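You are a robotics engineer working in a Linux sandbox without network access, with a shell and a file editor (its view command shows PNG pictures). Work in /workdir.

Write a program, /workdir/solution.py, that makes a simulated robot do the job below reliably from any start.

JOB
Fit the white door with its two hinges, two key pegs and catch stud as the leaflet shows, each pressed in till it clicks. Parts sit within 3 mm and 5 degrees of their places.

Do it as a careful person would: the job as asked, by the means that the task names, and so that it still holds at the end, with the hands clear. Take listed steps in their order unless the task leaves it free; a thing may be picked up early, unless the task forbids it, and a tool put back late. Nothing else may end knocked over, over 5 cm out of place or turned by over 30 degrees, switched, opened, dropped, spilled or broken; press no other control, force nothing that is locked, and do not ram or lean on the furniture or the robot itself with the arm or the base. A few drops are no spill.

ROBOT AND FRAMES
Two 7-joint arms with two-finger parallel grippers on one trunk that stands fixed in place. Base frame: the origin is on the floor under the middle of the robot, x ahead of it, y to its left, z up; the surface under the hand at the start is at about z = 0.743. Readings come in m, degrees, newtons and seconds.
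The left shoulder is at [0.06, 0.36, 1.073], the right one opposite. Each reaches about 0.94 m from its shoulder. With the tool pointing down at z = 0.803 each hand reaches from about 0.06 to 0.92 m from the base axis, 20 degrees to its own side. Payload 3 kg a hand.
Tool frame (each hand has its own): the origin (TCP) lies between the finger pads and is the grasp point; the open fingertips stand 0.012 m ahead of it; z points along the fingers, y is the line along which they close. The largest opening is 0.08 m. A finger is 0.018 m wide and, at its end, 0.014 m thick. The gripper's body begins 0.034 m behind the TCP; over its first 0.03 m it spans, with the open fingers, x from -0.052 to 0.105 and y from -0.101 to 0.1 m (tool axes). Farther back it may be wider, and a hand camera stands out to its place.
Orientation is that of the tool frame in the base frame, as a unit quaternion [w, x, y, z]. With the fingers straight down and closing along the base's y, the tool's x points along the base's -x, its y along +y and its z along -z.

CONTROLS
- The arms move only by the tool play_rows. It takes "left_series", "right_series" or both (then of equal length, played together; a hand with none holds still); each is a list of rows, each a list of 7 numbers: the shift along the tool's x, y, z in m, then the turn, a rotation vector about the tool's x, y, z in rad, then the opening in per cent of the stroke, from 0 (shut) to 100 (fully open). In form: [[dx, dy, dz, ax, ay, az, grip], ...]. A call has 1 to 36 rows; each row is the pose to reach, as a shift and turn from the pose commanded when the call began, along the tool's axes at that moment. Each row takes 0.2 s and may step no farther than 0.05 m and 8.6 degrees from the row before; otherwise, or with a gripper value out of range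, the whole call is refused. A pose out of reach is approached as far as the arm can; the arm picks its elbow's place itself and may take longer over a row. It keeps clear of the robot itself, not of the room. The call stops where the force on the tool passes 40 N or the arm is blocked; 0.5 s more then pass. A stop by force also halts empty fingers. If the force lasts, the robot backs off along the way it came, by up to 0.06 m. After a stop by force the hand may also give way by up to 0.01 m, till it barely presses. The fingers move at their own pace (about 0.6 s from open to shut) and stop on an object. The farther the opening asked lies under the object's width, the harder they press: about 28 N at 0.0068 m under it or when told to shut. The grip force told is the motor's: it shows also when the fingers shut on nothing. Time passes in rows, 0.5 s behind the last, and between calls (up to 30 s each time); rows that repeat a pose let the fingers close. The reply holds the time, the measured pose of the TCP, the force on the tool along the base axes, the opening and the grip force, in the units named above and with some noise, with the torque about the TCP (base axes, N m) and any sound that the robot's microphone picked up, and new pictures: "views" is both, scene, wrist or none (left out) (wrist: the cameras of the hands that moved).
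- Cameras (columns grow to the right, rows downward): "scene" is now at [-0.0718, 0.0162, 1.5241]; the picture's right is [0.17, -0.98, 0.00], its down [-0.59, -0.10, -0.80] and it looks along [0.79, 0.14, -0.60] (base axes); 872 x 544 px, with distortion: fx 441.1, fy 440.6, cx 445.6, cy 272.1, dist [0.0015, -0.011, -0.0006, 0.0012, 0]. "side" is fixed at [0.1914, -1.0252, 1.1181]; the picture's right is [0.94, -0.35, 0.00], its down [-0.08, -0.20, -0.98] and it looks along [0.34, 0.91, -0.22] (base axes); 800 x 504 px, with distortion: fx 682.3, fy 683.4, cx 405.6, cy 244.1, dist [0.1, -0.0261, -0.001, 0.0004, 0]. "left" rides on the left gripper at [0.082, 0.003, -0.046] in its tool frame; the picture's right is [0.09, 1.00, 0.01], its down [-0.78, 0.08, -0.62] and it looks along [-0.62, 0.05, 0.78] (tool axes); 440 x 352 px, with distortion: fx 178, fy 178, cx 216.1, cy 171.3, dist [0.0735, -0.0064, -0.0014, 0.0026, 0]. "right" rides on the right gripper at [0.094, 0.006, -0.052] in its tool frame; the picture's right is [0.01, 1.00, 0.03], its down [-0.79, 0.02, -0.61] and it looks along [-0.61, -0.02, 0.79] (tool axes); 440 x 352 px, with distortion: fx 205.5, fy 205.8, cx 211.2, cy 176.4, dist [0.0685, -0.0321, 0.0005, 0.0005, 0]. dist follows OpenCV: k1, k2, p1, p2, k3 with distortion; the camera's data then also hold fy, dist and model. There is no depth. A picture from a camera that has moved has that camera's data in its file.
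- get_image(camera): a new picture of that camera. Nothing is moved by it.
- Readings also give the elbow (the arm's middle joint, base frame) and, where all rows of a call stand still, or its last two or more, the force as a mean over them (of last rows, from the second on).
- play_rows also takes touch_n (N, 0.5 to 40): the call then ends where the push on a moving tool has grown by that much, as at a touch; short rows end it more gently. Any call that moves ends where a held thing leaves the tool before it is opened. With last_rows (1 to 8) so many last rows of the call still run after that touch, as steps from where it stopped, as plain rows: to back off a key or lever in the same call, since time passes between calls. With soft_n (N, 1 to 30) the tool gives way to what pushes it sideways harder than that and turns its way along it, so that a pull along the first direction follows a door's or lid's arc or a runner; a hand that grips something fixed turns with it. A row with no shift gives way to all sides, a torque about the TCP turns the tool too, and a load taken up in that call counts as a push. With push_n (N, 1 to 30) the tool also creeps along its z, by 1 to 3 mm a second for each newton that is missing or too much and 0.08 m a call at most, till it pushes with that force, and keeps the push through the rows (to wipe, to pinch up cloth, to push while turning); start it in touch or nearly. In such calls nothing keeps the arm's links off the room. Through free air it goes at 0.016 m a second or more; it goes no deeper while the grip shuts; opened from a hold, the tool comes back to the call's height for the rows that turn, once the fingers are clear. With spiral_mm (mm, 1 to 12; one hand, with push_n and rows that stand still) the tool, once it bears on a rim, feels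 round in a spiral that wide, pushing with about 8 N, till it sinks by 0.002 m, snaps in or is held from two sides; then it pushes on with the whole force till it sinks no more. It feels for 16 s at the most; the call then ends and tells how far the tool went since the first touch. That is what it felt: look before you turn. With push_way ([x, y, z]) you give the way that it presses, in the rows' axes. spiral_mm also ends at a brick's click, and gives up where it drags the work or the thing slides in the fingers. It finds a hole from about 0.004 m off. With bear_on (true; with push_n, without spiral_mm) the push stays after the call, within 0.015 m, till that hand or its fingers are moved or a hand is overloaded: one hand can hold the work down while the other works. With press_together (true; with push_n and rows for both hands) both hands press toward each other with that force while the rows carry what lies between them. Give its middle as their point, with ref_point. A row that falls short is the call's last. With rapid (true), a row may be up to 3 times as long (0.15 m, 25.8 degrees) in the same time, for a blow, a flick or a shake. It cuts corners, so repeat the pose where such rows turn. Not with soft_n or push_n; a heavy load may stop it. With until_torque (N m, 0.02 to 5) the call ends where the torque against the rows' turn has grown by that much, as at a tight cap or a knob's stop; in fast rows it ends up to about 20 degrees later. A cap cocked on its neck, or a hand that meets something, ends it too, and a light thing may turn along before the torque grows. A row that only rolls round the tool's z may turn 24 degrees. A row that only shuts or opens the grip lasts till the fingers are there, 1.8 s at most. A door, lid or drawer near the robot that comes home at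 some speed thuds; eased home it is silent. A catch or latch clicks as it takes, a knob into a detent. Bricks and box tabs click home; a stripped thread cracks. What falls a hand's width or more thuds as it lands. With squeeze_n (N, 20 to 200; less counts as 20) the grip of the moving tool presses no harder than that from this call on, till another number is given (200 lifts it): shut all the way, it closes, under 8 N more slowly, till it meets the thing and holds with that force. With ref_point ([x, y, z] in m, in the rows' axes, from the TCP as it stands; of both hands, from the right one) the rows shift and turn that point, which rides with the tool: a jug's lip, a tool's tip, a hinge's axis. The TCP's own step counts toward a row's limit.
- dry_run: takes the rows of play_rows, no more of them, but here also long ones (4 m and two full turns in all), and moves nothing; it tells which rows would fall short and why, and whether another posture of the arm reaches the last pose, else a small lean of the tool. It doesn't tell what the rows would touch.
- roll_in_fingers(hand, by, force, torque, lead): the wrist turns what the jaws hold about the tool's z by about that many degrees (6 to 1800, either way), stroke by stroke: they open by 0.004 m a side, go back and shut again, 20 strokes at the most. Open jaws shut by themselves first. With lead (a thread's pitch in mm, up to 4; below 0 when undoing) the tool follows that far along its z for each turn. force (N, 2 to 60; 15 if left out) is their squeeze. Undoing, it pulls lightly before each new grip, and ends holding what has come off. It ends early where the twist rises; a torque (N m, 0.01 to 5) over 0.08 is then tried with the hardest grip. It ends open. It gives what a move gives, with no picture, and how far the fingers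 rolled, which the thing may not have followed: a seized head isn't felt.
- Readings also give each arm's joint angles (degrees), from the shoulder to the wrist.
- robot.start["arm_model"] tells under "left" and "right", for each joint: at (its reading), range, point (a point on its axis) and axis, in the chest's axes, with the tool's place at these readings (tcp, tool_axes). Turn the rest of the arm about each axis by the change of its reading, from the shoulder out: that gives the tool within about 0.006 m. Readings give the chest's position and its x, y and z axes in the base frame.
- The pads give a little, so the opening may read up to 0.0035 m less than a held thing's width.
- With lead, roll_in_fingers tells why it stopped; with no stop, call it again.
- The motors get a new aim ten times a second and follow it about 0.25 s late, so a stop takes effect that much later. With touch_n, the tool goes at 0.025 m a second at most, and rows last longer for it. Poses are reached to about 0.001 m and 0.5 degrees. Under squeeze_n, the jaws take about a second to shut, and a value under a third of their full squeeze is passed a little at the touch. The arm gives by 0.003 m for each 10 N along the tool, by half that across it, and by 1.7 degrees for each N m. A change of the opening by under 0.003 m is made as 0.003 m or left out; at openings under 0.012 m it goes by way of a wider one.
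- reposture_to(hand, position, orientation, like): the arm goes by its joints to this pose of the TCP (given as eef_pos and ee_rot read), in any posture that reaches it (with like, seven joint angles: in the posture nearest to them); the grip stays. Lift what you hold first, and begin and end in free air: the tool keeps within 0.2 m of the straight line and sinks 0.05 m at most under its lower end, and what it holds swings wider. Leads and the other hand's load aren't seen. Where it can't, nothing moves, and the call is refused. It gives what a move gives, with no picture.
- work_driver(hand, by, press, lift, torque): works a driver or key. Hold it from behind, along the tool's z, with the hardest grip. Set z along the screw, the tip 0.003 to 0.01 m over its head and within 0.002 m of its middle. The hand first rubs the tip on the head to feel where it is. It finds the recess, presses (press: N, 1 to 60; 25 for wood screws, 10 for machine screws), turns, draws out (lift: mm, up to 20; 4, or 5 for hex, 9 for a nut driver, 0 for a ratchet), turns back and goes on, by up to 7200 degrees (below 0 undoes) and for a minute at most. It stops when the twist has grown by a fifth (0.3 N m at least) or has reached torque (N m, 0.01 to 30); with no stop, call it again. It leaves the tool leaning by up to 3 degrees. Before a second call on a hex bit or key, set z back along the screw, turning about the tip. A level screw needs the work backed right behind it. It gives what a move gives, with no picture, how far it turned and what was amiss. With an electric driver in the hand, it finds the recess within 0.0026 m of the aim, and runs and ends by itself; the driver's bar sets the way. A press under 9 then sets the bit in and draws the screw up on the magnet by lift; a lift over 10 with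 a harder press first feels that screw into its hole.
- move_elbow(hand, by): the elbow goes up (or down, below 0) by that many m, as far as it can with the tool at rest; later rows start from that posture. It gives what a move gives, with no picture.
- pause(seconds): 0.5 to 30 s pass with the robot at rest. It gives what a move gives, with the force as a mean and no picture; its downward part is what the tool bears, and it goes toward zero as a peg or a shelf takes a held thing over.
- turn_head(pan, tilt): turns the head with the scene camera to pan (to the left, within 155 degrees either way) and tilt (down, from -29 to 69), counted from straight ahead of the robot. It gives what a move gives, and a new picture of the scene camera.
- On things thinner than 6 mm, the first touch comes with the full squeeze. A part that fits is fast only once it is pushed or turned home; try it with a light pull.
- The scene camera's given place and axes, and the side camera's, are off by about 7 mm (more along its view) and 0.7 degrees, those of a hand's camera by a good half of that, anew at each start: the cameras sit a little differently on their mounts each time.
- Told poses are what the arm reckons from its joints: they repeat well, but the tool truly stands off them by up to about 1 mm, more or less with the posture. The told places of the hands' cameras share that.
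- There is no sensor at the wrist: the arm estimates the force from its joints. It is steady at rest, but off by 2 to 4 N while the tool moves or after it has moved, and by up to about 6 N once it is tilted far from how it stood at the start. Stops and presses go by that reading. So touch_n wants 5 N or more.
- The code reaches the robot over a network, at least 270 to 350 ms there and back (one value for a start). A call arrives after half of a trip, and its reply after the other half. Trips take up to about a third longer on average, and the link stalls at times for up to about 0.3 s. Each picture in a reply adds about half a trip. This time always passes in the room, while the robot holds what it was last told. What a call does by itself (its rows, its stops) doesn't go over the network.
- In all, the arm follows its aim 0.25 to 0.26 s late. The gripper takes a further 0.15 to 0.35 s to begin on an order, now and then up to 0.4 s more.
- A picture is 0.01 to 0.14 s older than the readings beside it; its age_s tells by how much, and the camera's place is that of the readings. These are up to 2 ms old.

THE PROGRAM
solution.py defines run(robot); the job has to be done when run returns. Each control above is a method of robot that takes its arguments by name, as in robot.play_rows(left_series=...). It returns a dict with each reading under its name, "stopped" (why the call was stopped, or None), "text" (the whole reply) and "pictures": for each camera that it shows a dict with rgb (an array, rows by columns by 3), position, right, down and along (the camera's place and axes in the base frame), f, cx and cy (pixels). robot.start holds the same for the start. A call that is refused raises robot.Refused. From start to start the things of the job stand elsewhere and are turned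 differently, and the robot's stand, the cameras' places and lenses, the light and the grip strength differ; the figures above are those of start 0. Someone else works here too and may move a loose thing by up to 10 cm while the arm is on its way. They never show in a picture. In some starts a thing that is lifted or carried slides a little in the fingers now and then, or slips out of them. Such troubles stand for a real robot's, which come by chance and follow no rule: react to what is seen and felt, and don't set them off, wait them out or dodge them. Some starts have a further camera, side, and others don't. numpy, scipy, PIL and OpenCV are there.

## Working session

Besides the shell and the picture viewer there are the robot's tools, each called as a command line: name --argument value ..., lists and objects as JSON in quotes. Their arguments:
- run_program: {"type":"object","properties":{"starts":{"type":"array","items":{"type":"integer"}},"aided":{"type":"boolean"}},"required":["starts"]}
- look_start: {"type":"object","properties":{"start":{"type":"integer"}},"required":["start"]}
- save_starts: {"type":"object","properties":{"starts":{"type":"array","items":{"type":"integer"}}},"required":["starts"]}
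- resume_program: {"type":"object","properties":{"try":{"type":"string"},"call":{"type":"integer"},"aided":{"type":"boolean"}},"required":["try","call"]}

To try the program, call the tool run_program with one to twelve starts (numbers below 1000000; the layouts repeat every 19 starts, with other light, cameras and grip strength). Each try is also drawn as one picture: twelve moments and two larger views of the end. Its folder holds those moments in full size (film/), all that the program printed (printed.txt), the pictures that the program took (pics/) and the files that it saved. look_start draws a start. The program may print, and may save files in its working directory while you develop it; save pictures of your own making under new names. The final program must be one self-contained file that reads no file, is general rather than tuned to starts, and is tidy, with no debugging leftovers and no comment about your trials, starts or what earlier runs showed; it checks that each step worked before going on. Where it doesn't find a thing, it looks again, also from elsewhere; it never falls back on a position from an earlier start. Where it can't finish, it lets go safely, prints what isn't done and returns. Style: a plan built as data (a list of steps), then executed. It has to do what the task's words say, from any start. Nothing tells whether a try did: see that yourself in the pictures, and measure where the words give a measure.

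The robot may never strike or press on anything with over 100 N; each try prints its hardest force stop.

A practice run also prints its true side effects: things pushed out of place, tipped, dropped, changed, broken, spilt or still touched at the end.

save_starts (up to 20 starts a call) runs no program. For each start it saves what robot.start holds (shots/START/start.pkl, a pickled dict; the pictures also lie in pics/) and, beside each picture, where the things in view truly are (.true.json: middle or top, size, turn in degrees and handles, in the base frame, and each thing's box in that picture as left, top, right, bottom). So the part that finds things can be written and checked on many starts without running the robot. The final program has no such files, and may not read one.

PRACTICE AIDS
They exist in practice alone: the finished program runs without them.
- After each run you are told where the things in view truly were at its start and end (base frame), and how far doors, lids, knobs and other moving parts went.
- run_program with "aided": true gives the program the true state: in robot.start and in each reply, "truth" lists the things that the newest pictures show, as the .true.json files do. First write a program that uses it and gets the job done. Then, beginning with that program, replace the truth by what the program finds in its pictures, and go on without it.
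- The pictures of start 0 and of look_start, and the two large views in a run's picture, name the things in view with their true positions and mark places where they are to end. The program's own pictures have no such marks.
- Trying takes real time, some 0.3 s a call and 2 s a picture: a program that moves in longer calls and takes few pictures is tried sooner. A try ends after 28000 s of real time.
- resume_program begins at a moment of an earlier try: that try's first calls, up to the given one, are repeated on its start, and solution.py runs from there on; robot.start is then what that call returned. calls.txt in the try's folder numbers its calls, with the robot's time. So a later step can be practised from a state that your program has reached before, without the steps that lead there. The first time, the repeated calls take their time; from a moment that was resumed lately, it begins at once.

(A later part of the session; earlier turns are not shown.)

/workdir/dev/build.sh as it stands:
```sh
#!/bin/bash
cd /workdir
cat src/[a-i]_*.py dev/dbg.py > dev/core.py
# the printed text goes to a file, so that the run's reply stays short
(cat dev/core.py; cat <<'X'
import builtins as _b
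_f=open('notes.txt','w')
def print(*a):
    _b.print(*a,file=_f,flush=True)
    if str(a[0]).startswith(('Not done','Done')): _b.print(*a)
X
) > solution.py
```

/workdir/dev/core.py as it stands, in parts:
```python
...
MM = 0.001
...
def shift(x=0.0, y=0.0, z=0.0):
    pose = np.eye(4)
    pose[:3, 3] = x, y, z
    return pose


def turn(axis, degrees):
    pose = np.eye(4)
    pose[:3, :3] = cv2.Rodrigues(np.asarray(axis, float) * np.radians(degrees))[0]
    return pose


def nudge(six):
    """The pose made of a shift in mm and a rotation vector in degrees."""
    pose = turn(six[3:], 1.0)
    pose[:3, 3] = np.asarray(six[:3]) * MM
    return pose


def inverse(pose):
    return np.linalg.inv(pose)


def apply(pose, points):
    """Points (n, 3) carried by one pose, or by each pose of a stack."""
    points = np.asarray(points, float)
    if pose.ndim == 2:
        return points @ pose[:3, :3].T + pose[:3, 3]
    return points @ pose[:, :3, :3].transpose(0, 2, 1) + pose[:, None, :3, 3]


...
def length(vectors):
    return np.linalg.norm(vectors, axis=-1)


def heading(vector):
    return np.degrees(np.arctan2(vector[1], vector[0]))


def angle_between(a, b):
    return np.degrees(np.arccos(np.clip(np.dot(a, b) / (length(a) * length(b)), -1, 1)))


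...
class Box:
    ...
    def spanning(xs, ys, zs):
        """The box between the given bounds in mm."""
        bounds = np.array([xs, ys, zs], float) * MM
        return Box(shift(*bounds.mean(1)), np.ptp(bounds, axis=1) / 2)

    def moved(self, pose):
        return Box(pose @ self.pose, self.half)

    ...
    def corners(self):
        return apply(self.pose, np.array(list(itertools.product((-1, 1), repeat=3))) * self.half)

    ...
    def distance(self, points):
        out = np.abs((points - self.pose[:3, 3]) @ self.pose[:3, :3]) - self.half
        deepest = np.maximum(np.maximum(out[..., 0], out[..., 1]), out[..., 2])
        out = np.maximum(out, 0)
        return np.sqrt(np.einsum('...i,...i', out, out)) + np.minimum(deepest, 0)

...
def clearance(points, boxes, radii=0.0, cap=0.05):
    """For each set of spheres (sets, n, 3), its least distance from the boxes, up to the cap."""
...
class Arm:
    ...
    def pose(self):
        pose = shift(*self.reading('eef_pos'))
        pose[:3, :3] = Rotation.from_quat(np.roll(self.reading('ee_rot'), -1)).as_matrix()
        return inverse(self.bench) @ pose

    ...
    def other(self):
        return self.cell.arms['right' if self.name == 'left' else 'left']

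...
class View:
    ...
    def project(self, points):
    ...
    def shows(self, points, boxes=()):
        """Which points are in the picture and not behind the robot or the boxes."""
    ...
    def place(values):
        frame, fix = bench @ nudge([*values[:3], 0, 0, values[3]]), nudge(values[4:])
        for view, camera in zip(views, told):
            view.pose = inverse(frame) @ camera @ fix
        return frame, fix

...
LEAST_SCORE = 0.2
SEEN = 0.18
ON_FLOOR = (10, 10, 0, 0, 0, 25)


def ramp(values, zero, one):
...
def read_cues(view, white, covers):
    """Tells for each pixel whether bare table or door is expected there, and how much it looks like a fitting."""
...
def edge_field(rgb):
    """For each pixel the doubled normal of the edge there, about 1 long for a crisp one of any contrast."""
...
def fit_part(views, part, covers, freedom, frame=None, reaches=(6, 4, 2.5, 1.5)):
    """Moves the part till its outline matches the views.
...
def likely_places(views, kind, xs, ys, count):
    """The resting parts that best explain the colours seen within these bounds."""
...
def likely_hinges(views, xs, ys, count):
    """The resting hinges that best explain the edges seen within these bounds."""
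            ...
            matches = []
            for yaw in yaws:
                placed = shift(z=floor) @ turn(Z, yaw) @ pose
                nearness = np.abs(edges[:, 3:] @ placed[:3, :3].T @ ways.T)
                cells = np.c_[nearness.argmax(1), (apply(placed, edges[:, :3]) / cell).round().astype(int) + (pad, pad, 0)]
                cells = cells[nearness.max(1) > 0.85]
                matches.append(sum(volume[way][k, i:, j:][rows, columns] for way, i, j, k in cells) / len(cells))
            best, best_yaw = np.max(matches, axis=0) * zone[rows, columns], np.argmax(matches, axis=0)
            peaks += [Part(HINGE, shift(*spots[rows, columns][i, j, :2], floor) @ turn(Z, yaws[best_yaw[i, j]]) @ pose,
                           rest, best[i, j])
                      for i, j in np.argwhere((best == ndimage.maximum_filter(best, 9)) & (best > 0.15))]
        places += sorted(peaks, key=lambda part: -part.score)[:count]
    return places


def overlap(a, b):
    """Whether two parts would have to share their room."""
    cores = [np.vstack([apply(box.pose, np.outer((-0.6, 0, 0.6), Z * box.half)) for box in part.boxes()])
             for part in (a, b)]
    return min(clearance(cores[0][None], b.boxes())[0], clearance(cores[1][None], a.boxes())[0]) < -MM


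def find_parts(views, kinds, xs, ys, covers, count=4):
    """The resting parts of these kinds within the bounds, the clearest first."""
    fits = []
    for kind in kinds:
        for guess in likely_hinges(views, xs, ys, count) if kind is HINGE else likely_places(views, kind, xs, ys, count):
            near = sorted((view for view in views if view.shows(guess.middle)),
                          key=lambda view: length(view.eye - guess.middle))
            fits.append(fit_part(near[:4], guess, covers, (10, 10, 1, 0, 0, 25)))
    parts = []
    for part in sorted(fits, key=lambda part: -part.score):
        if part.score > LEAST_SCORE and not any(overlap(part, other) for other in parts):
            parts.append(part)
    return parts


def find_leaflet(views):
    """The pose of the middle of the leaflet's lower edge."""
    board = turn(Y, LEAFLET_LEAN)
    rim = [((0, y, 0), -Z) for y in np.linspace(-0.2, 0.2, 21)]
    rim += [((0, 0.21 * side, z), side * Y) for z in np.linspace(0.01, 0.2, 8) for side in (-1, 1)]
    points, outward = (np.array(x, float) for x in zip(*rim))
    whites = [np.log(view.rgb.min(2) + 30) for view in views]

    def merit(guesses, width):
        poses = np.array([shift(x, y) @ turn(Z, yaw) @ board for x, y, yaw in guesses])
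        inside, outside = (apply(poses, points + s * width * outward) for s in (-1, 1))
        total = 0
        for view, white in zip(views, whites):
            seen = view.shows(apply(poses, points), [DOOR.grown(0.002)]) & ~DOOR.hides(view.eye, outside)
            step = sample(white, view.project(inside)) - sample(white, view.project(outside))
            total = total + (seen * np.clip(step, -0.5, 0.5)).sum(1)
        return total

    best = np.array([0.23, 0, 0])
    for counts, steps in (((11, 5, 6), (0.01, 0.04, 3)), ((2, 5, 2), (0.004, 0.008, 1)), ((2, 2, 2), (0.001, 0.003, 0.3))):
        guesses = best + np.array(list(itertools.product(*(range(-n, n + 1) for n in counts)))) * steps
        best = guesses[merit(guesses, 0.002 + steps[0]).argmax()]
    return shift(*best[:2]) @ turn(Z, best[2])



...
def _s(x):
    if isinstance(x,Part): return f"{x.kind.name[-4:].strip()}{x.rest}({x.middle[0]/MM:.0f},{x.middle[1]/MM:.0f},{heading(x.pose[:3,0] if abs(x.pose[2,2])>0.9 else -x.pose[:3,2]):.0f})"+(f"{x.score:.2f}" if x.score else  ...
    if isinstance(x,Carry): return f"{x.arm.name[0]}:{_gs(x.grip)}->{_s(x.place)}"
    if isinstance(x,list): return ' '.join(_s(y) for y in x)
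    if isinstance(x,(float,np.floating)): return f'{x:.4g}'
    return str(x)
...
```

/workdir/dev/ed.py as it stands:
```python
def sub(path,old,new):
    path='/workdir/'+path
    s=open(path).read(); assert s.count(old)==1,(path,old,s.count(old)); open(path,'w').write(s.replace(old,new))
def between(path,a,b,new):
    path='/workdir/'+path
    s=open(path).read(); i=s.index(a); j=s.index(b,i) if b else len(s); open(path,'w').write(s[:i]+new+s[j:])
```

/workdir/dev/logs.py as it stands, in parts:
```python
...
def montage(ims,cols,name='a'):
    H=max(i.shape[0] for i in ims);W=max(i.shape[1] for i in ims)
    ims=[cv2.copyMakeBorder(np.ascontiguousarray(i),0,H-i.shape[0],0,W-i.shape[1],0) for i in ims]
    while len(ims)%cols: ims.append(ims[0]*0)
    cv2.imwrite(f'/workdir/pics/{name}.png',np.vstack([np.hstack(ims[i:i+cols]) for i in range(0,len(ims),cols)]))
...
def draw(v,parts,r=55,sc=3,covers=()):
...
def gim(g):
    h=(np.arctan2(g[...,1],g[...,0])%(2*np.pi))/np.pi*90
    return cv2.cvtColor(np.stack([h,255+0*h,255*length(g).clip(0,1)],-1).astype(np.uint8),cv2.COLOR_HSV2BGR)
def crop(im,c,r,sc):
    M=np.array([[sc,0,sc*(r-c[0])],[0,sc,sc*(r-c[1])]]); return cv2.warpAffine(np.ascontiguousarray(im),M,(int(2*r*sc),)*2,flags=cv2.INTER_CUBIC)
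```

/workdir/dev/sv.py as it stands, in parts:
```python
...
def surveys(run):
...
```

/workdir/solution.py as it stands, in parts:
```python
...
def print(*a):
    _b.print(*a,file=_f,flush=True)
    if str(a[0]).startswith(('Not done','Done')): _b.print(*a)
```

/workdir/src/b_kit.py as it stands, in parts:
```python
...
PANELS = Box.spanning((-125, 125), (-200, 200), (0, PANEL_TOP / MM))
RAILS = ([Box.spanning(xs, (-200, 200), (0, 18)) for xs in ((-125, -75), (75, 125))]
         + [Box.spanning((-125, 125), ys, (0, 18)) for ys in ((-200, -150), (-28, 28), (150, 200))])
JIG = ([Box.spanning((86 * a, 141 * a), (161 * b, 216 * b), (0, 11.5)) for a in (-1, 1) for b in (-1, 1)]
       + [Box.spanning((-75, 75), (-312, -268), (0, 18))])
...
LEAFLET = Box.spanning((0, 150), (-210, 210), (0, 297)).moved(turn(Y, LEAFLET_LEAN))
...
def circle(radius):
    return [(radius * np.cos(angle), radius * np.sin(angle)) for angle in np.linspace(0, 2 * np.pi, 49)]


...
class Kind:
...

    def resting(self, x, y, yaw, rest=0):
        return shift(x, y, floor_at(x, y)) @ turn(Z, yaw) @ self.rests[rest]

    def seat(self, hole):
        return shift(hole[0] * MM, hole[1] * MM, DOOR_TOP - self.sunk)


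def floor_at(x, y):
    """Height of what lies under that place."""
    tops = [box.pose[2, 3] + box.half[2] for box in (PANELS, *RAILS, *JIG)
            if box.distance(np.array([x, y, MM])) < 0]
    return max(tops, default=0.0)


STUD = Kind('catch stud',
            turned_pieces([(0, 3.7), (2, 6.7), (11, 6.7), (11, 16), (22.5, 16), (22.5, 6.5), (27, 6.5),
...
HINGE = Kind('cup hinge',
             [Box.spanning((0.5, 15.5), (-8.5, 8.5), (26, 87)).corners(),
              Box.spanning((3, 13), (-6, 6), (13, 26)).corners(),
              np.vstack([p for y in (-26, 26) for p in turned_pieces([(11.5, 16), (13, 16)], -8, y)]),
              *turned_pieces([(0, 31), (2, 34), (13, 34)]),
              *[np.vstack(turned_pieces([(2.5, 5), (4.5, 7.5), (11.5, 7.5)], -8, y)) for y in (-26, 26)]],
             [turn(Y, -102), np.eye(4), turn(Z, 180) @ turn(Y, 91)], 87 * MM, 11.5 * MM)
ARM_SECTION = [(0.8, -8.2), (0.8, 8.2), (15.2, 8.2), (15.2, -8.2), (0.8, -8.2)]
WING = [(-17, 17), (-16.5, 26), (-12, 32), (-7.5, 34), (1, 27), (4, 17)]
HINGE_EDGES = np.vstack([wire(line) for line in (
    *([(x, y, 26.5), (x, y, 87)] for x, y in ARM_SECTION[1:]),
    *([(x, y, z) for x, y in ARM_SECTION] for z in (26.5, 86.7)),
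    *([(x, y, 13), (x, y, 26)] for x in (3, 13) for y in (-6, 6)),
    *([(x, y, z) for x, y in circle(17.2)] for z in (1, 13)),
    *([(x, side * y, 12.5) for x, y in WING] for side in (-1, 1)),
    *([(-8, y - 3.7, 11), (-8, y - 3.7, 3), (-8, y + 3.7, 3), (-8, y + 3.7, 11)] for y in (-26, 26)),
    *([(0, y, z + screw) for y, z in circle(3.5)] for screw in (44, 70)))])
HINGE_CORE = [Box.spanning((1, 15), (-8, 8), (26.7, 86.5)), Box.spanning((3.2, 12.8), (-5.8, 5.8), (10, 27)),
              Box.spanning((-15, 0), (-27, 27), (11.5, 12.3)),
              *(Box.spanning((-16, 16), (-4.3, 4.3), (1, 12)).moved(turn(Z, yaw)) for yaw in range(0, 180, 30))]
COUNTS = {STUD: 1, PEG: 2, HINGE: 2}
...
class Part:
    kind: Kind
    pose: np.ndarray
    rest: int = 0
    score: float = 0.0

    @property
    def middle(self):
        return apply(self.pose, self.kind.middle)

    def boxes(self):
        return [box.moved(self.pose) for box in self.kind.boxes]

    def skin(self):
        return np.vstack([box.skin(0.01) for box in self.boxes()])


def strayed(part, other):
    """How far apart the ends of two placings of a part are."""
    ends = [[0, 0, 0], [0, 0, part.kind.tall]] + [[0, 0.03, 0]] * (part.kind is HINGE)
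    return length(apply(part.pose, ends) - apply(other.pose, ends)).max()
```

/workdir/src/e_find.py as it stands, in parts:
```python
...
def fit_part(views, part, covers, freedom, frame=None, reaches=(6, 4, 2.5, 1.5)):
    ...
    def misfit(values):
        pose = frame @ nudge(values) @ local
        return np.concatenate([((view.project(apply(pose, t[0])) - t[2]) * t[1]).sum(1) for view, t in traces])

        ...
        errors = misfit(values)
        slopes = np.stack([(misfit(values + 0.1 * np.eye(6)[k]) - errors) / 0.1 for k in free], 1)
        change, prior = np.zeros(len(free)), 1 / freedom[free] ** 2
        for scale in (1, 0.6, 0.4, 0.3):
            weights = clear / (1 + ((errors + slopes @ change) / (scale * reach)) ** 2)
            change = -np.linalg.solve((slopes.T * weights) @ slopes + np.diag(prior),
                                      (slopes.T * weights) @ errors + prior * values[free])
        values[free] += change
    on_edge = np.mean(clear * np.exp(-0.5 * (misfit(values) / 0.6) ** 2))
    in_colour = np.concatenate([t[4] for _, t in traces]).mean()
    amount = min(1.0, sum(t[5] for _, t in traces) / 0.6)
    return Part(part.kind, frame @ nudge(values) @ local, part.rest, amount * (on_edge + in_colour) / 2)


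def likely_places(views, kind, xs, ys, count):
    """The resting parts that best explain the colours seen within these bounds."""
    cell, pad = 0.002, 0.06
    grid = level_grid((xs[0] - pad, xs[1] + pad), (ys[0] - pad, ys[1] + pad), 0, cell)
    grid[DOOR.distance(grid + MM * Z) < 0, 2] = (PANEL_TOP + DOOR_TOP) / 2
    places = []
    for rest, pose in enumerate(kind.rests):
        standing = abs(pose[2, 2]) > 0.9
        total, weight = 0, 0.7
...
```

```bash
cd /workdir/dev && cat > /tmp/e1.py <<'EOF'
from ed import *
# ---- kit
between('src/b_kit.py',"    def resting(self","    def seat(",'''    def resting(self, x, y, yaw, rest=0):
        """The pose in which it comes to lie there, level or across a step."""
        poses = shift(x, y) @ turn(Z, yaw) @ PITCHES @ self.rests[rest]
        points = apply(poses, self.points)
        heights = (floor_under(points[0]) - points[..., 2]).max(1)
        return shift(z=heights.min()) @ poses[heights.argmin()]

''')
between('src/b_kit.py',"def floor_at(","STUD = Kind",'''def floor_under(points):
    """Height of what lies under each point."""
    flat = points * (1, 1, 0) + 0.005 * Z
    return np.max([(box.distance(flat) < -0.0015) * 2 * box.half[2] for box in (PANELS, *RAILS, *JIG)], axis=0)


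PITCHES = np.array([turn(Y, side * pitch) for pitch in (0, 4, 7, 11, 15, 20) for side in (-1, 1)])
''')
sub('src/b_kit.py',"Box.spanning((0.5, 15.5), (-8.5, 8.5), (26, 87)).corners()","Box.spanning((0.5, 15.5), (-8.5, 8.5), (26, 87)).skin(0.006)")
sub('src/b_kit.py',"[(0.8, -8.2), (0.8, 8.2), (15.2, 8.2), (15.2, -8.2), (0.8, -8.2)]","[(0.9, -8.4), (0.9, 8.4), (15, 8.4), (15, -8.4), (0.9, -8.4)]")
sub('src/b_kit.py',"(x, y, 26.5), (x, y, 87)","(x, y, 27), (x, y, 87)")
sub('src/b_kit.py',"for z in (26.5, 86.7)","for z in (26.9, 86.8)")
sub('src/b_kit.py',"for x in (3, 13) for y in (-6, 6))","for x in (2, 11.6) for y in (-5.6, 5.6))")
sub('src/b_kit.py',"circle(17.2)] for z in (1, 13)","circle(16.6)] for z in (0.8, 12.5)")
sub('src/b_kit.py',"for screw in (44, 70)","for screw in (45.3, 71.3)")
sub('src/b_kit.py',"Box.spanning((1, 15), (-8, 8), (26.7, 86.5)), Box.spanning((3.2, 12.8), (-5.8, 5.8), (10, 27))","Box.spanning((1.1, 14.8), (-8.2, 8.2), (27.1, 86.6)), Box.spanning((2.2, 11.4), (-5.4, 5.4), (10, 27))")
sub('src/b_kit.py',"Box.spanning((-16, 16), (-4.3, 4.3), (1, 12))","Box.spanning((-15.7, 15.7), (-4.2, 4.2), (1, 12))")
sub('src/b_kit.py','''    score: float = 0.0

    @property''','''    score: float = 0.0
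    clicked: bool = False

    @property''')
sub('src/b_kit.py','''def strayed(part, other):''','''def levelled(part):
    """The part as it would rest at its place, unless it lies clearly otherwise."""
    yaw = heading((part.pose @ inverse(part.kind.rests[part.rest]))[:3, 0])
    resting = replace(part, pose=part.kind.resting(*part.middle[:2], yaw, part.rest))
    return resting if strayed(part, resting) < 0.004 else part


def strayed(part, other):''')
# ---- find
sub('src/e_find.py',"""            peaks += [Part(HINGE, shift(*spots[rows, columns][i, j, :2], floor) @ turn(Z, yaws[best_yaw[i, j]]) @ pose,
                           rest, best[i, j])
""","""            peaks += [(best[i, j], *spots[rows, columns][i, j, :2], yaws[best_yaw[i, j]])
""")
sub('src/e_find.py',"(best > 0.15))]\n        places += sorted(peaks, key=lambda part: -part.score)[:count]","(best > 0.1))]\n        places += [Part(HINGE, HINGE.resting(*peak[1:], rest), rest) for peak in sorted(peaks)[-2 * count:]]")
sub('src/e_find.py',"ON_FLOOR = (10, 10, 0, 0, 0, 25)\n","ON_FLOOR = (10, 10, 0, 0, 0, 25)\nANY_WAY = (10, 10, 3, 5, 5, 25)\n")
between('src/e_find.py',"def find_parts(","def find_leaflet",'''def find_parts(views, kinds, xs, ys, covers, count):
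    """The parts of these kinds that lie within the bounds, the clearest first."""
    fits = []
    for kind in kinds:
        for guess in likely_hinges(views, xs, ys, count) if kind is HINGE else likely_places(views, kind, xs, ys, count):
            near = sorted((view for view in views if view.shows(guess.middle)),
                          key=lambda view: length(view.eye - guess.middle))[:4]
            part = fit_part(near, guess, covers, ON_FLOOR)
            if len(near) > 1 and part.score > LEAST_SCORE / 2:
                leaning = levelled(fit_part(near, part, covers, ANY_WAY))
                part = leaning if leaning.score > part.score + 0.05 else part
            fits.append(part)
    parts = []
    for part in sorted(fits, key=lambda part: -part.score):
        shaded = clearance(part.middle[None, None], [box for other in parts for box in other.boxes()])[0] < 0.012
        if part.score > (CLEAR_SCORE if shaded else LEAST_SCORE) and not any(overlap(part, other) for other in parts):
            parts.append(part)
    return parts


''')
sub('src/e_find.py',"SEEN = 0.18\n","CLEAR_SCORE = 0.4\n")
EOF
PYTHONPATH=. python /tmp/e1.py && ./build.sh && cat > t7.py <<'EOF'
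from sv import *
import time
from core import _s
for run,n,vs,fitted,tr in surveys(sys.argv[1]):
    lf=LEAFLET.moved(find_leaflet(vs)); cov=[lf]+[b for p in fitted for b in p.boxes()]
    for v in vs: read_cues(v,v.white,cov)
    t=time.time()
    ps=find_parts(vs,list(COUNTS),(-0.21,0.3),(-0.5,0.5),cov+JIG+RAILS,6)
    out=[]; miss=list(tr)
    for p in ps[:7]:
        m=[x for x in miss if x[0] is p.kind and length(x[1]-p.middle)<0.01]
        if m: miss=[x for x in miss if x is not m[0]]; out.append(f"{p.kind.name[-4:]}{p.rest} {p.score:.2f}[{length(m[0][1]-p.middle)/MM:.1f} {m[0][2]-angle_between(p.pose[:3,2],Z):.0f}]")
        else: out.append('F:'+_s(p))
    print(run,n,f'{time.time()-t:.0f}s',*out,*['MISS '+x[0].name+str((x[1]/MM).round())+str(x[2]) for x in miss],flush=True)
EOF
python t7.py '015*' > /tmp/a.txt & python t7.py '01[234]*' > /tmp/b.txt; wait; cat /tmp/a.txt /tmp/b.txt
```

```text
015_start0 0 8s  peg0 0.79[1.3 -0] stud0 0.76[1.0 0]  peg0 0.75[1.4 -0] inge0 0.50[0.7 1] inge0 0.46[1.1 1] F:stud0(272,161,42)0.21
015_start0 1 7s inge0 0.46[1.1 1] inge2 0.32[0.9 -1] F:stud0(279,159,-167)0.31
015_start0 2 7s inge0 0.51[1.3 1] inge2 0.32[1.0 -1]
015_start0 3 6s F:stud0(133,-65,-26)0.39 inge2 0.33[0.7 -1] F:stud0(278,159,-173)0.25
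015_start1 0 7s  peg0 0.78[2.0 -0] stud0 0.75[1.4 0]  peg0 0.68[1.7 -0] inge0 0.57[2.0 1] inge0 0.49[1.9 1] F:stud0(283,198,15)0.29 F:stud0(244,198,16)0.23
015_start10 0 7s  peg0 0.87[1.4 -0]  peg0 0.80[1.0 -0] stud0 0.76[0.3 0] inge0 0.49[0.9 1] inge0 0.44[1.0 1] F:stud0(260,174,20)0.27
015_start10 1 8s inge0 0.44[0.9 1] inge0 0.40[1.2 1] F:stud0(266,173,-167)0.25
015_start10 2 8s inge0 0.44[0.7 1] inge0 0.40[1.3 1] F:stud0(260,176,-165)0.26 F:stud0(68,201,178)0.24
015_start10 3 8s inge0 0.51[1.1 1] inge0 0.45[2.5 1] F:stud0(270,175,-172)0.23
015_start11 0 8s  peg0 0.74[0.7 -0]  peg0 0.73[1.1 -0] stud0 0.70[0.5 0] inge0 0.56[0.8 1] F:stud0(130,344,2)0.40 F:stud0(159,382,-91)0.37 F:inge0(-32,-322,179)0.23 MISS cup hinge[143. 355.  10.]103
015_start11 1 8s  peg0 0.74[0.6 -0]  peg0 0.71[1.0 -0] stud0 0.60[9.1 0] inge0 0.55[0.7 1] F:stud0(162,386,-120)0.42 F:stud0(124,342,-131)0.37 MISS catch stud[ 52. -74.  20.]90 MISS cup hinge[143. 355.  10.]103 MISS catch stud[ 62. -85.  20.]90
015_start11 2 8s  peg0 0.69[3.5 -9] inge0 0.56[0.7 1] F:stud0(160,384,-111)0.40 F:stud0(125,341,-131)0.36 F:peg1(32,-312,180)0.27 F:stud0(-67,203,161)0.25 F:inge2(-24,-500,2)0.24 MISS cup hinge[143. 355.  10.]103
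015_start11 3 7s F:stud0(130,344,3)0.39 F:stud0(160,384,85)0.39 F:inge2(-22,-500,-1)0.25 F:stud0(-66,202,-5)0.25 F:inge2(155,-501,-2)0.24 F:stud0(60,202,-1)0.21 MISS cup hinge[143. 355.  10.]103
015_start15 0 8s stud0 0.81[0.7 0]  peg0 0.70[0.7 -0]  peg0 0.67[1.6 -10] inge0 0.53[0.3 1] inge0 0.41[0.2 1] F:stud0(281,213,11)0.36 F:inge2(164,-501,-3)0.25
015_start15 1 8s inge0 0.52[0.8 1] inge0 0.41[0.3 1] F:stud0(283,213,-174)0.35 F:inge2(161,-503,-3)0.26 F:inge2(63,-504,1)0.23
015_start15 2 8s inge0 0.54[0.5 1] F:stud0(273,211,13)0.30 F:inge0(217,-502,13)0.27 F:inge0(64,-507,3)0.25
015_start2 0 8s  peg0 0.80[1.7 -0] stud0 0.74[0.9 0]  peg0 0.72[1.5 -0] inge0 0.55[1.3 1] inge0 0.48[1.3 1] F:stud0(248,212,-172)0.30 F:peg1(88,-220,-167)0.22
015_start3 0 8s stud0 0.83[0.8 0]  peg0 0.76[0.6 -0]  peg0 0.71[1.0 -0] inge0 0.56[1.1 1] inge0 0.52[1.0 1] F:stud0(220,190,-0)0.26 F:inge2(157,-502,-2)0.24
015_start9 0 8s  peg0 0.73[1.3 -0]  peg0 0.69[1.6 -0] stud0 0.67[0.6 0] inge0 0.55[1.2 1] inge0 0.50[1.3 1] F:stud0(281,191,-49)0.27
015_start9 1 8s  peg0 0.72[1.3 -0]  peg0 0.68[1.6 -0] inge0 0.54[1.3 1] inge0 0.49[1.3 1] F:stud0(251,196,-3)0.30 stud0 0.29[8.0 0] F:stud0(281,191,-51)0.24 MISS catch stud[  -4. -186.   26.]90 MISS catch stud[   2. -188.   26.]90 MISS catch stud[   9. -192.   26.]90 MISS catch stud[  16. -195.   26.]90 MISS catch stud[  24. -192.   26.]90 MISS catch stud[  31. -194.   26.]90 MISS catch stud[  36. -254.    8.]90 MISS catch stud[  51. -245.    8.]90 MISS catch stud[  57. -246.    8.]90 MISS catch stud[  66. -248.    8.]90 MISS catch stud[  73. -249.    8.]90
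015_start9 2 7s  peg0 0.73[1.3 -0]  peg0 0.70[1.7 -0] inge0 0.55[1.2 1] stud0 0.54[8.8 -0] inge0 0.49[1.2 1] stud0 0.43[9.1 0] F:stud0(288,195,-42)0.28 MISS catch stud[ 118. -235.    8.]90 MISS catch stud[ 125. -236.    8.]90 MISS catch stud[ 133. -238.    8.]90 MISS catch stud[ 139. -240.    8.]90 MISS catch stud[ 145. -240.    8.]90 MISS catch stud[ 152. -241.    8.]90 MISS catch stud[ 171. -245.    8.]90 MISS catch stud[ 177. -246.    8.]90 MISS catch stud[ 185. -247.    8.]90 MISS catch stud[ 207. -252.    8.]90
015_start9 3 8s  peg0 0.73[1.3 -0]  peg0 0.69[1.7 -0] inge0 0.54[1.2 1] inge0 0.49[1.3 1] F:stud0(287,199,148)0.29 F:peg1(76,-283,-178)0.21 MISS catch stud[ 272. -263.    8.]90 MISS catch stud[ 277. -264.    8.]90 MISS catch stud[ 286. -266.    8.]90 MISS catch stud[ 292. -267.    8.]90 MISS catch stud[ 299. -268.    8.]90 MISS catch stud[ 305. -269.    8.]90 MISS catch stud[ 325. -273.    8.]90 MISS catch stud[ 330. -274.    8.]90 MISS catch stud[ 338. -275.    8.]90 MISS catch stud[ 344. -276.    8.]90 MISS catch stud[ 352. -278.    8.]90 MISS catch stud[ 360. -279.    8.]90
015_start9 4 8s  peg0 0.73[1.4 -0]  peg0 0.70[1.7 -0] inge0 0.54[1.2 1] inge0 0.51[1.3 1] F:stud0(251,196,-3)0.30 MISS catch stud[ 402. -286.    8.]90 MISS catch stud[ 408. -288.    8.]90 MISS catch stud[ 416. -289.    8.]90 MISS catch stud[ 423. -290.    8.]90 MISS catch stud[ 428. -292.    8.]90 MISS catch stud[ 436. -292.    8.]90 MISS catch stud[ 441. -294.    8.]90
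015_start9 5 8s  peg0 0.73[1.2 -0]  peg0 0.69[1.8 -0] inge0 0.54[1.2 1] inge0 0.49[1.3 1] F:stud0(281,191,-47)0.29 MISS catch stud[ 441. -294.    8.]90
012_start0 0 7s  peg0 0.79[1.2 -0] stud0 0.76[0.6 0]  peg0 0.75[1.3 -0] inge0 0.51[0.7 1] inge0 0.46[1.3 1] F:stud0(268,158,5)0.23 F:inge2(153,-501,-5)0.22
012_start0 1 8s  peg0 0.80[1.2 -0]  peg0 0.75[1.3 -0] stud0 0.71[2.8 0] inge0 0.50[0.7 1] inge0 0.46[1.2 1] F:inge0(228,-498,13)0.23 F:stud0(278,158,29)0.22
012_start0 2 7s  peg0 0.79[1.2 -0]  peg0 0.76[1.3 -0] stud0 0.72[0.6 1] inge0 0.51[0.7 1] inge0 0.47[1.2 1] F:inge2(152,-501,-5)0.22 F:stud0(261,142,-58)0.22
012_start0 3 7s inge0 0.47[1.3 1] inge1 0.44[0.9 0] F:inge0(-161,-504,172)0.35 F:stud0(289,142,158)0.28 F:inge0(225,-498,11)0.24
012_start0 4 7s inge1 0.43[1.1 0] F:inge2(-146,-116,-179)0.34 F:inge2(156,-502,-6)0.23 F:stud0(275,158,-150)0.21 MISS cup hinge[-116. -116.   22.]113
012_start1 0 7s  peg0 0.79[2.0 -0] stud0 0.76[1.5 0]  peg0 0.66[1.8 -0] inge0 0.57[2.1 1] inge0 0.49[1.9 1] F:stud0(284,198,14)0.29 F:stud0(244,198,17)0.24
012_start1 1 7s inge0 0.48[1.8 1] inge0 0.46[1.7 1] F:stud0(283,198,11)0.28 F:stud0(242,198,23)0.23
012_start1 2 7s F:stud0(285,198,-170)0.30 inge2 0.29[7.4 9] F:inge2(159,-503,-0)0.23 F:stud0(239,197,24)0.21 MISS cup hinge[-4. 86. 43.]105
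012_start2 0 8s  peg0 0.80[1.7 -0] stud0 0.74[0.9 0]  peg0 0.73[1.6 -0] inge0 0.54[1.3 1] inge0 0.47[1.4 1] F:inge0(-174,-502,171)0.29 F:stud0(255,213,7)0.27
012_start3 0 8s stud0 0.84[0.8 0]  peg0 0.78[0.4 -0]  peg0 0.70[1.1 -0] inge0 0.56[1.0 1] inge0 0.52[0.9 1] F:inge2(255,-499,-0)0.28 F:stud0(220,190,-2)0.25
012_start3 1 7s inge0 0.57[0.9 1] inge1 0.52[0.8 0] F:stud0(262,191,-0)0.29 F:inge2(254,-500,-3)0.27 F:stud0(220,190,-0)0.26 F:inge2(157,-502,-2)0.24
012_start3 2 8s inge0 0.44[0.3 0] inge2 0.41[1.6 -2] F:inge2(254,-499,-0)0.27 F:stud0(258,190,0)0.27 F:stud0(220,190,-1)0.26 F:inge2(156,-503,-2)0.25 F:inge0(62,-507,7)0.24
012_start4 0 7s stud0 0.61[1.8 0]  peg0 0.56[1.8 -0]  peg0 0.55[1.5 -0] inge0 0.51[1.0 1] inge0 0.50[0.6 1] F:stud0(237,168,17)0.33 F:inge2(221,-498,6)0.26
012_start5 0 8s  peg0 0.81[1.5 -0]  peg0 0.77[1.7 -0] stud0 0.69[1.0 0] inge0 0.56[2.1 1] inge0 0.43[2.0 1] F:stud0(223,172,-9)0.25 F:inge2(155,-502,-1)0.25
012_start5 1 7s inge1 0.46[1.1 0] inge0 0.42[2.0 1] F:inge2(146,-501,-4)0.28 F:stud0(220,172,-5)0.26 F:stud0(286,171,-160)0.24 F:inge0(48,-507,6)0.24
012_start5 3 8s inge2 0.45[1.3 0] inge2 0.42[0.8 -3] F:stud0(286,168,177)0.27 F:stud0(223,172,-7)0.25 F:inge2(158,-502,-4)0.25 F:stud0(156,-179,46)0.23
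```

```bash
cd /workdir/dev && cat > t8.py <<'EOF'
from sv import *
from core import _s
ims=[]
for run,n,vs,fitted,tr in surveys('015_start11'):
    if n: continue
    lf=LEAFLET.moved(find_leaflet(vs)); cov=[lf]
    for v in vs: read_cues(v,v.white,cov)
    p=Part(HINGE,HINGE.resting(0.143,0.355,-112))
    near=sorted([v for v in vs if v.shows(p.middle)],key=lambda v:length(v.eye-p.middle))
    print(_s(likely_hinges(vs,(0.1,0.2),(0.3,0.4),1)), _s(fit_part(near[:4],p,cov,ON_FLOOR)),[length(v.eye-p.middle).round(2) for v in near])
    for v in near[:6]:
        c=v.project(p.middle)
        ims+=[draw(v,[p],50,3),crop(gim(edge_field(v.rgb)),c,50,3),crop(np.dstack([v.plain*255]*3).astype(np.uint8),c,50,3)]
montage(ims,6)
EOF
python t8.py
```

```text
inge0(145,387,96) inge0(142,354,-114) inge2(157,387,84) inge2(151,360,-96) inge0(143,355,-112)0.37 [np.float64(0.28), np.float64(0.3), np.float64(0.3), np.float64(0.36), np.float64(0.39), np.float64(0.46)]
```

View /workdir/pics/a.png

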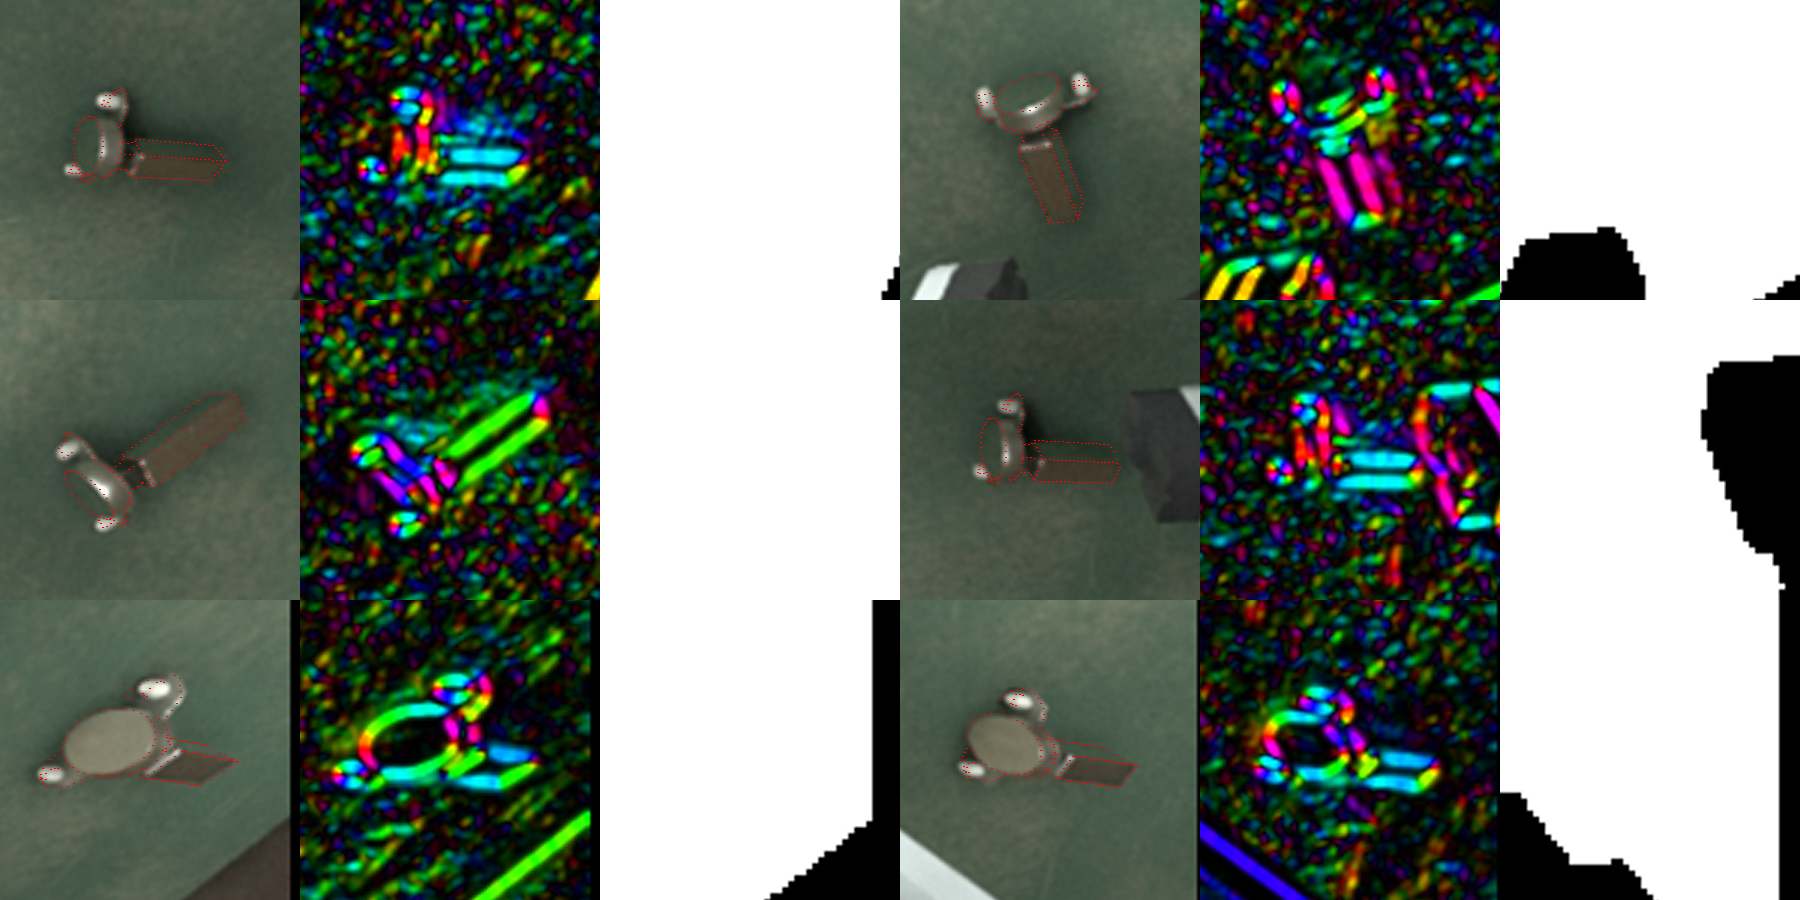

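```bash
cd /workdir/dev && cat > /tmp/e1.py <<'EOF'
from ed import *
between('src/e_find.py',"    on_edge = np.mean(","def likely_places",'''    scores = (clear * np.exp(-0.5 * (misfit(values) / 0.6) ** 2) + np.concatenate([t[4] for _, t in traces])) / 2
    score = scores.mean()
    if part.kind is HINGE:
        on_cup = np.concatenate([t[0][:, 2] < 0.028 for _, t in traces])
        score = 1.4 * np.sqrt(np.prod([max(0, scores[zone].sum()) / (zone.sum() + 1) for zone in (on_cup, ~on_cup)]))
    amount = min(1.0, sum(t[5] for _, t in traces) / 0.6)
    return Part(part.kind, frame @ nudge(values) @ local, part.rest, amount * score)


''')
between('src/b_kit.py',"def levelled(","def strayed(",'''def rested(part):
    """The part as it would rest at its place."""
    yaw = heading((part.pose @ inverse(part.kind.rests[part.rest]))[:3, 0])
    return replace(part, pose=part.kind.resting(*part.middle[:2], yaw, part.rest))


''')
sub('src/b_kit.py',"< -0.0015)","< -0.002)")
between('src/e_find.py',"            part = fit_part(near, guess, covers, ON_FLOOR)","    parts = []",'''            part = fit_part(near, guess, covers, ON_FLOOR, reaches=(6, 4, 2.5))
            if part.score > LEAST_SCORE / 2:
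                part = fit_part(near, rested(part), covers, ON_FLOOR, reaches=(2.5, 1.5))
                leaning = fit_part(near, part, covers, ANY_WAY) if len(near) > 1 else part
                fits.append(leaning if leaning.score > part.score + 0.05 and strayed(part, leaning) > 0.004 else part)
''')
sub('src/e_find.py',"guess.middle))[:4]","guess.middle))[:5]")
sub('src/e_find.py',"CLEAR_SCORE = 0.4\n","CLEAR_SCORE = 0.45\n")
EOF
PYTHONPATH=. python /tmp/e1.py && ./build.sh && sed -i 's/for x in miss\],flush/for x in miss[:2]],flush/' t7.py; python t7.py '015*' > /tmp/a.txt & python t7.py '01[234]*' > /tmp/b.txt; wait; cat /tmp/a.txt /tmp/b.txt
```

```text
015_start0 0 8s  peg0 0.79[1.3 -0] stud0 0.76[1.0 0]  peg0 0.75[1.4 -0] inge0 0.68[0.7 1] inge0 0.63[1.1 1] F:stud0(271,160,40)0.23
015_start0 1 7s inge0 0.63[1.1 1] inge2 0.47[0.9 -1] F:stud0(273,158,-165)0.24
015_start0 2 8s inge0 0.59[1.0 1] inge2 0.47[0.9 -1]
015_start0 3 7s inge2 0.43[0.7 -1] F:stud0(280,159,-174)0.25
015_start1 0 8s inge0 0.80[2.0 1]  peg0 0.77[2.0 -0] stud0 0.75[1.4 0]  peg0 0.68[1.7 -0] inge0 0.67[1.9 1] F:stud0(284,198,14)0.27 F:stud0(240,199,12)0.23
015_start10 0 9s  peg0 0.87[1.4 -0]  peg0 0.81[1.0 -0] stud0 0.76[0.3 0] inge0 0.68[0.9 1] inge0 0.62[1.0 1] F:stud0(259,173,19)0.27
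015_start10 1 9s inge0 0.62[1.0 1] inge0 0.53[1.2 1] F:stud0(258,172,15)0.26
015_start10 2 9s inge0 0.60[0.7 1] inge0 0.53[1.3 1] F:stud0(257,174,24)0.27
015_start10 3 9s inge0 0.60[1.0 1] inge0 0.57[2.5 1] F:stud0(270,175,-176)0.24
015_start11 0 8s inge0 0.77[0.8 1]  peg0 0.74[0.7 -0]  peg0 0.72[1.1 -0] stud0 0.70[0.5 0] inge0 0.57[0.7 1] F:inge0(-32,-322,179)0.25
015_start11 1 9s inge0 0.76[0.7 1]  peg0 0.74[0.6 -0]  peg0 0.69[1.0 -0] inge0 0.56[0.7 1] stud0 0.53[9.0 0] F:inge0(270,154,-97)0.23 MISS catch stud[ 52. -74.  20.]90 MISS catch stud[ 62. -85.  20.]90
015_start11 2 9s inge0 0.77[0.7 1]  peg0 0.63[0.9 -0] inge0 0.57[0.6 1] F:stud0(-67,207,173)0.25 F:stud0(67,208,164)0.24 F:inge2(159,-501,-5)0.23 F:inge0(281,157,-68)0.20
015_start11 3 8s inge0 0.55[0.7 1] F:stud0(64,209,174)0.24 F:stud0(-68,207,173)0.22
015_start15 0 8s stud0 0.81[0.7 0] inge0 0.76[0.3 1]  peg0 0.71[0.7 -0]  peg0 0.65[1.3 -0] inge0 0.58[0.3 1] F:stud0(282,213,12)0.34 F:inge2(163,-501,-3)0.26
015_start15 1 8s inge0 0.75[0.8 1] inge0 0.58[0.4 1] F:stud0(284,213,-172)0.33 F:inge2(63,-504,1)0.24
015_start15 2 7s inge0 0.76[0.5 1] F:stud0(273,211,13)0.29 F:inge0(217,-502,13)0.28 F:inge0(65,-507,3)0.27 F:inge0(-55,307,-90)0.24
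015_start2 0 8s  peg0 0.80[1.7 -0] stud0 0.74[0.9 0] inge0 0.74[1.3 1]  peg0 0.71[1.5 -0] inge0 0.65[1.3 1] F:stud0(248,212,-172)0.29
015_start3 0 8s stud0 0.81[0.8 0] inge0 0.80[1.2 1]  peg0 0.75[0.6 -0] inge0 0.73[1.0 1]  peg0 0.71[1.0 -0] F:stud0(220,190,-0)0.26 F:inge2(255,-499,-2)0.24
015_start9 0 9s inge0 0.78[1.2 1] inge0 0.71[1.4 1]  peg0 0.70[1.2 -0]  peg0 0.69[1.6 -0] stud0 0.67[0.6 0] F:stud0(264,196,18)0.25
015_start9 1 9s inge0 0.77[1.2 1]  peg0 0.71[1.1 -0] inge0 0.69[1.4 1]  peg0 0.67[1.6 -0] F:stud0(251,196,-3)0.30 stud0 0.28[9.7 0] MISS catch stud[  -4. -186.   26.]90 MISS catch stud[   2. -188.   26.]90
015_start9 2 9s inge0 0.77[1.2 1]  peg0 0.73[1.1 -0]  peg0 0.69[1.7 -0] inge0 0.69[1.3 1] stud0 0.54[8.8 1] F:stud0(288,195,-42)0.27 MISS catch stud[ 118. -235.    8.]90 MISS catch stud[ 125. -236.    8.]90
015_start9 3 8s inge0 0.77[1.2 1]  peg0 0.71[1.1 -0] inge0 0.70[1.4 1]  peg0 0.69[1.6 -0] F:stud0(287,195,-39)0.28 MISS catch stud[ 272. -263.    8.]90 MISS catch stud[ 277. -264.    8.]90
015_start9 4 9s inge0 0.76[1.2 1]  peg0 0.72[1.2 -0] inge0 0.72[1.4 1]  peg0 0.69[1.7 -0] F:stud0(251,196,-2)0.31 MISS catch stud[ 402. -286.    8.]90 MISS catch stud[ 408. -288.    8.]90
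015_start9 5 9s inge0 0.78[1.2 1]  peg0 0.71[1.0 -0] inge0 0.70[1.3 1]  peg0 0.69[1.7 -0] F:stud0(281,191,-48)0.27 F:stud0(251,196,-4)0.26 MISS catch stud[ 441. -294.    8.]90
012_start0 0 8s  peg0 0.79[1.2 -0] stud0 0.76[0.6 0]  peg0 0.74[1.3 -0] inge0 0.69[0.7 1] inge0 0.63[1.3 1] F:stud0(267,157,3)0.26 F:inge2(153,-501,-5)0.21
012_start0 1 8s  peg0 0.80[1.2 -0]  peg0 0.75[1.3 -0] stud0 0.71[2.8 0] inge0 0.67[0.7 1] inge0 0.62[1.2 1] F:stud0(274,159,-145)0.23
012_start0 2 8s  peg0 0.79[1.2 -0]  peg0 0.76[1.3 -0] stud0 0.73[0.6 1] inge0 0.69[0.7 1] inge0 0.64[1.2 1] F:stud0(274,159,-167)0.23
012_start0 3 7s inge0 0.63[1.3 1] inge1 0.61[0.9 0] F:inge0(-161,-504,172)0.36 F:stud0(286,141,167)0.21 F:stud0(254,151,94)0.21
012_start0 4 7s inge1 0.60[1.1 0] F:inge2(-146,-116,-179)0.27 F:stud0(275,158,-153)0.22 F:inge2(156,-501,-6)0.22 MISS cup hinge[-116. -116.   22.]113
012_start1 0 8s inge0 0.79[2.1 1]  peg0 0.77[2.0 -0] stud0 0.76[1.5 0]  peg0 0.66[1.8 -0] inge0 0.66[1.9 1] F:stud0(286,198,15)0.28 F:inge0(-68,-367,173)0.26
012_start1 1 8s inge0 0.66[1.8 1] inge0 0.65[1.7 1] F:stud0(284,198,12)0.27 F:inge2(159,-502,-3)0.26 F:stud0(244,198,178)0.21
012_start1 2 8s inge2 0.36[7.4 9] F:stud0(284,198,13)0.28 F:inge2(159,-504,-0)0.26 F:stud0(233,195,20)0.21 MISS cup hinge[-4. 86. 43.]105
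012_start2 0 8s  peg0 0.80[1.7 -0] stud0 0.72[0.9 0] inge0 0.72[1.3 1]  peg0 0.71[1.6 -0] inge0 0.64[1.4 1] F:stud0(255,213,7)0.27 F:peg1(88,-221,-149)0.20
012_start3 0 9s stud0 0.82[0.8 0] inge0 0.80[1.0 1]  peg0 0.77[0.4 -0] inge0 0.73[0.9 1]  peg0 0.70[1.1 -0] F:inge2(255,-499,-0)0.29 F:stud0(221,190,-0)0.24
012_start3 1 8s inge0 0.81[1.0 1] inge1 0.74[0.8 0] F:inge2(254,-499,-2)0.31 F:stud0(220,190,-0)0.26 F:stud0(261,190,-169)0.25 F:inge2(157,-502,-2)0.24
012_start3 2 8s inge0 0.65[0.5 0] inge2 0.63[1.1 -0] F:inge2(254,-499,-0)0.29 F:inge0(62,-507,7)0.27 F:stud0(258,190,6)0.26 F:stud0(221,190,2)0.26 F:inge2(156,-503,-2)0.25
012_start4 0 7s inge0 0.71[0.6 1] inge0 0.68[1.1 1] stud0 0.61[1.7 0]  peg0 0.56[1.8 -0]  peg0 0.55[1.6 -0] F:stud0(240,169,-162)0.31 F:stud0(287,178,83)0.22
012_start5 0 9s  peg0 0.81[1.4 -0] inge0 0.77[1.9 1]  peg0 0.76[1.7 -0] stud0 0.69[1.0 0] inge0 0.58[2.0 1] F:stud0(227,171,162)0.22
012_start5 1 8s inge1 0.64[1.1 0] inge0 0.58[1.9 1] F:inge0(223,-307,89)0.26 F:inge0(48,-507,7)0.23 F:stud0(286,170,-163)0.22 F:stud0(220,172,-6)0.22 F:inge0(161,-505,16)0.21
012_start5 3 8s inge2 0.61[1.3 0] inge2 0.58[0.8 -3] F:stud0(286,168,179)0.28 F:inge2(158,-502,-4)0.27 F:stud0(224,172,-8)0.22
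```

```bash
cd /workdir/dev && cat > t8.py <<'EOF'
from sv import *
from core import _s
ims=[]
for run,n,vs,fitted,tr in surveys('012_start0'):
    if n!=4: continue
    lf=LEAFLET.moved(find_leaflet(vs)); cov=[lf]+[b for p in fitted for b in p.boxes()]
    for v in vs: read_cues(v,v.white,cov)
    p=Part(HINGE,HINGE.resting(-0.116,-0.116,0))
    near=sorted([v for v in vs if v.shows(p.middle)],key=lambda v:length(v.eye-p.middle))
    f=fit_part(near[:5],p,cov,ON_FLOOR); g=fit_part(near[:5],p,cov,ANY_WAY)
    print(_s(likely_hinges(vs,(-0.2,0),(-0.2,0),3)),'|', _s(f),_s(g),p.middle,g.middle,angle_between(p.pose[:3,2],Z),g.pose,[length(v.eye-p.middle).round(2) for v in near])
    for v in near[:6]:
        c=v.project(p.middle)
        ims+=[draw(v,[g],50,3),crop(gim(edge_field(v.rgb)),c,50,3),crop(np.dstack([v.plain*255]*3).astype(np.uint8),c,50,3)]
montage(ims,6)
EOF
python t8.py
```

```text
inge0(-95,-107,12) inge0(-35,-76,-114) inge0(-35,-73,-114) inge0(-136,-116,-174) inge0(-79,-101,-0) inge0(-119,-110,-6) inge1(-47,-101,24) inge1(-47,-101,24) inge2(-82,-104,6) inge2(-55,-87,-30) inge2(-82,-104,6) inge2(-147,-116,180) inge2(-134,-106,174) inge2(-128,-113,-0) | inge0(-115,-116,2)0.49 inge0(-115,-115,1)0.70 [-0.1187 -0.116   0.0197] [-0.1153 -0.1148  0.0216] 117.0 [[-0.392  -0.0328 -0.9194 -0.0753]
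 [-0.0629  0.998  -0.0088 -0.1144]
 [ 0.9178  0.0544 -0.3933  0.0387]
 [ 0.      0.      0.      1.    ]] [np.float64(0.23), np.float64(0.29), np.float64(0.3), np.float64(0.34)]
```

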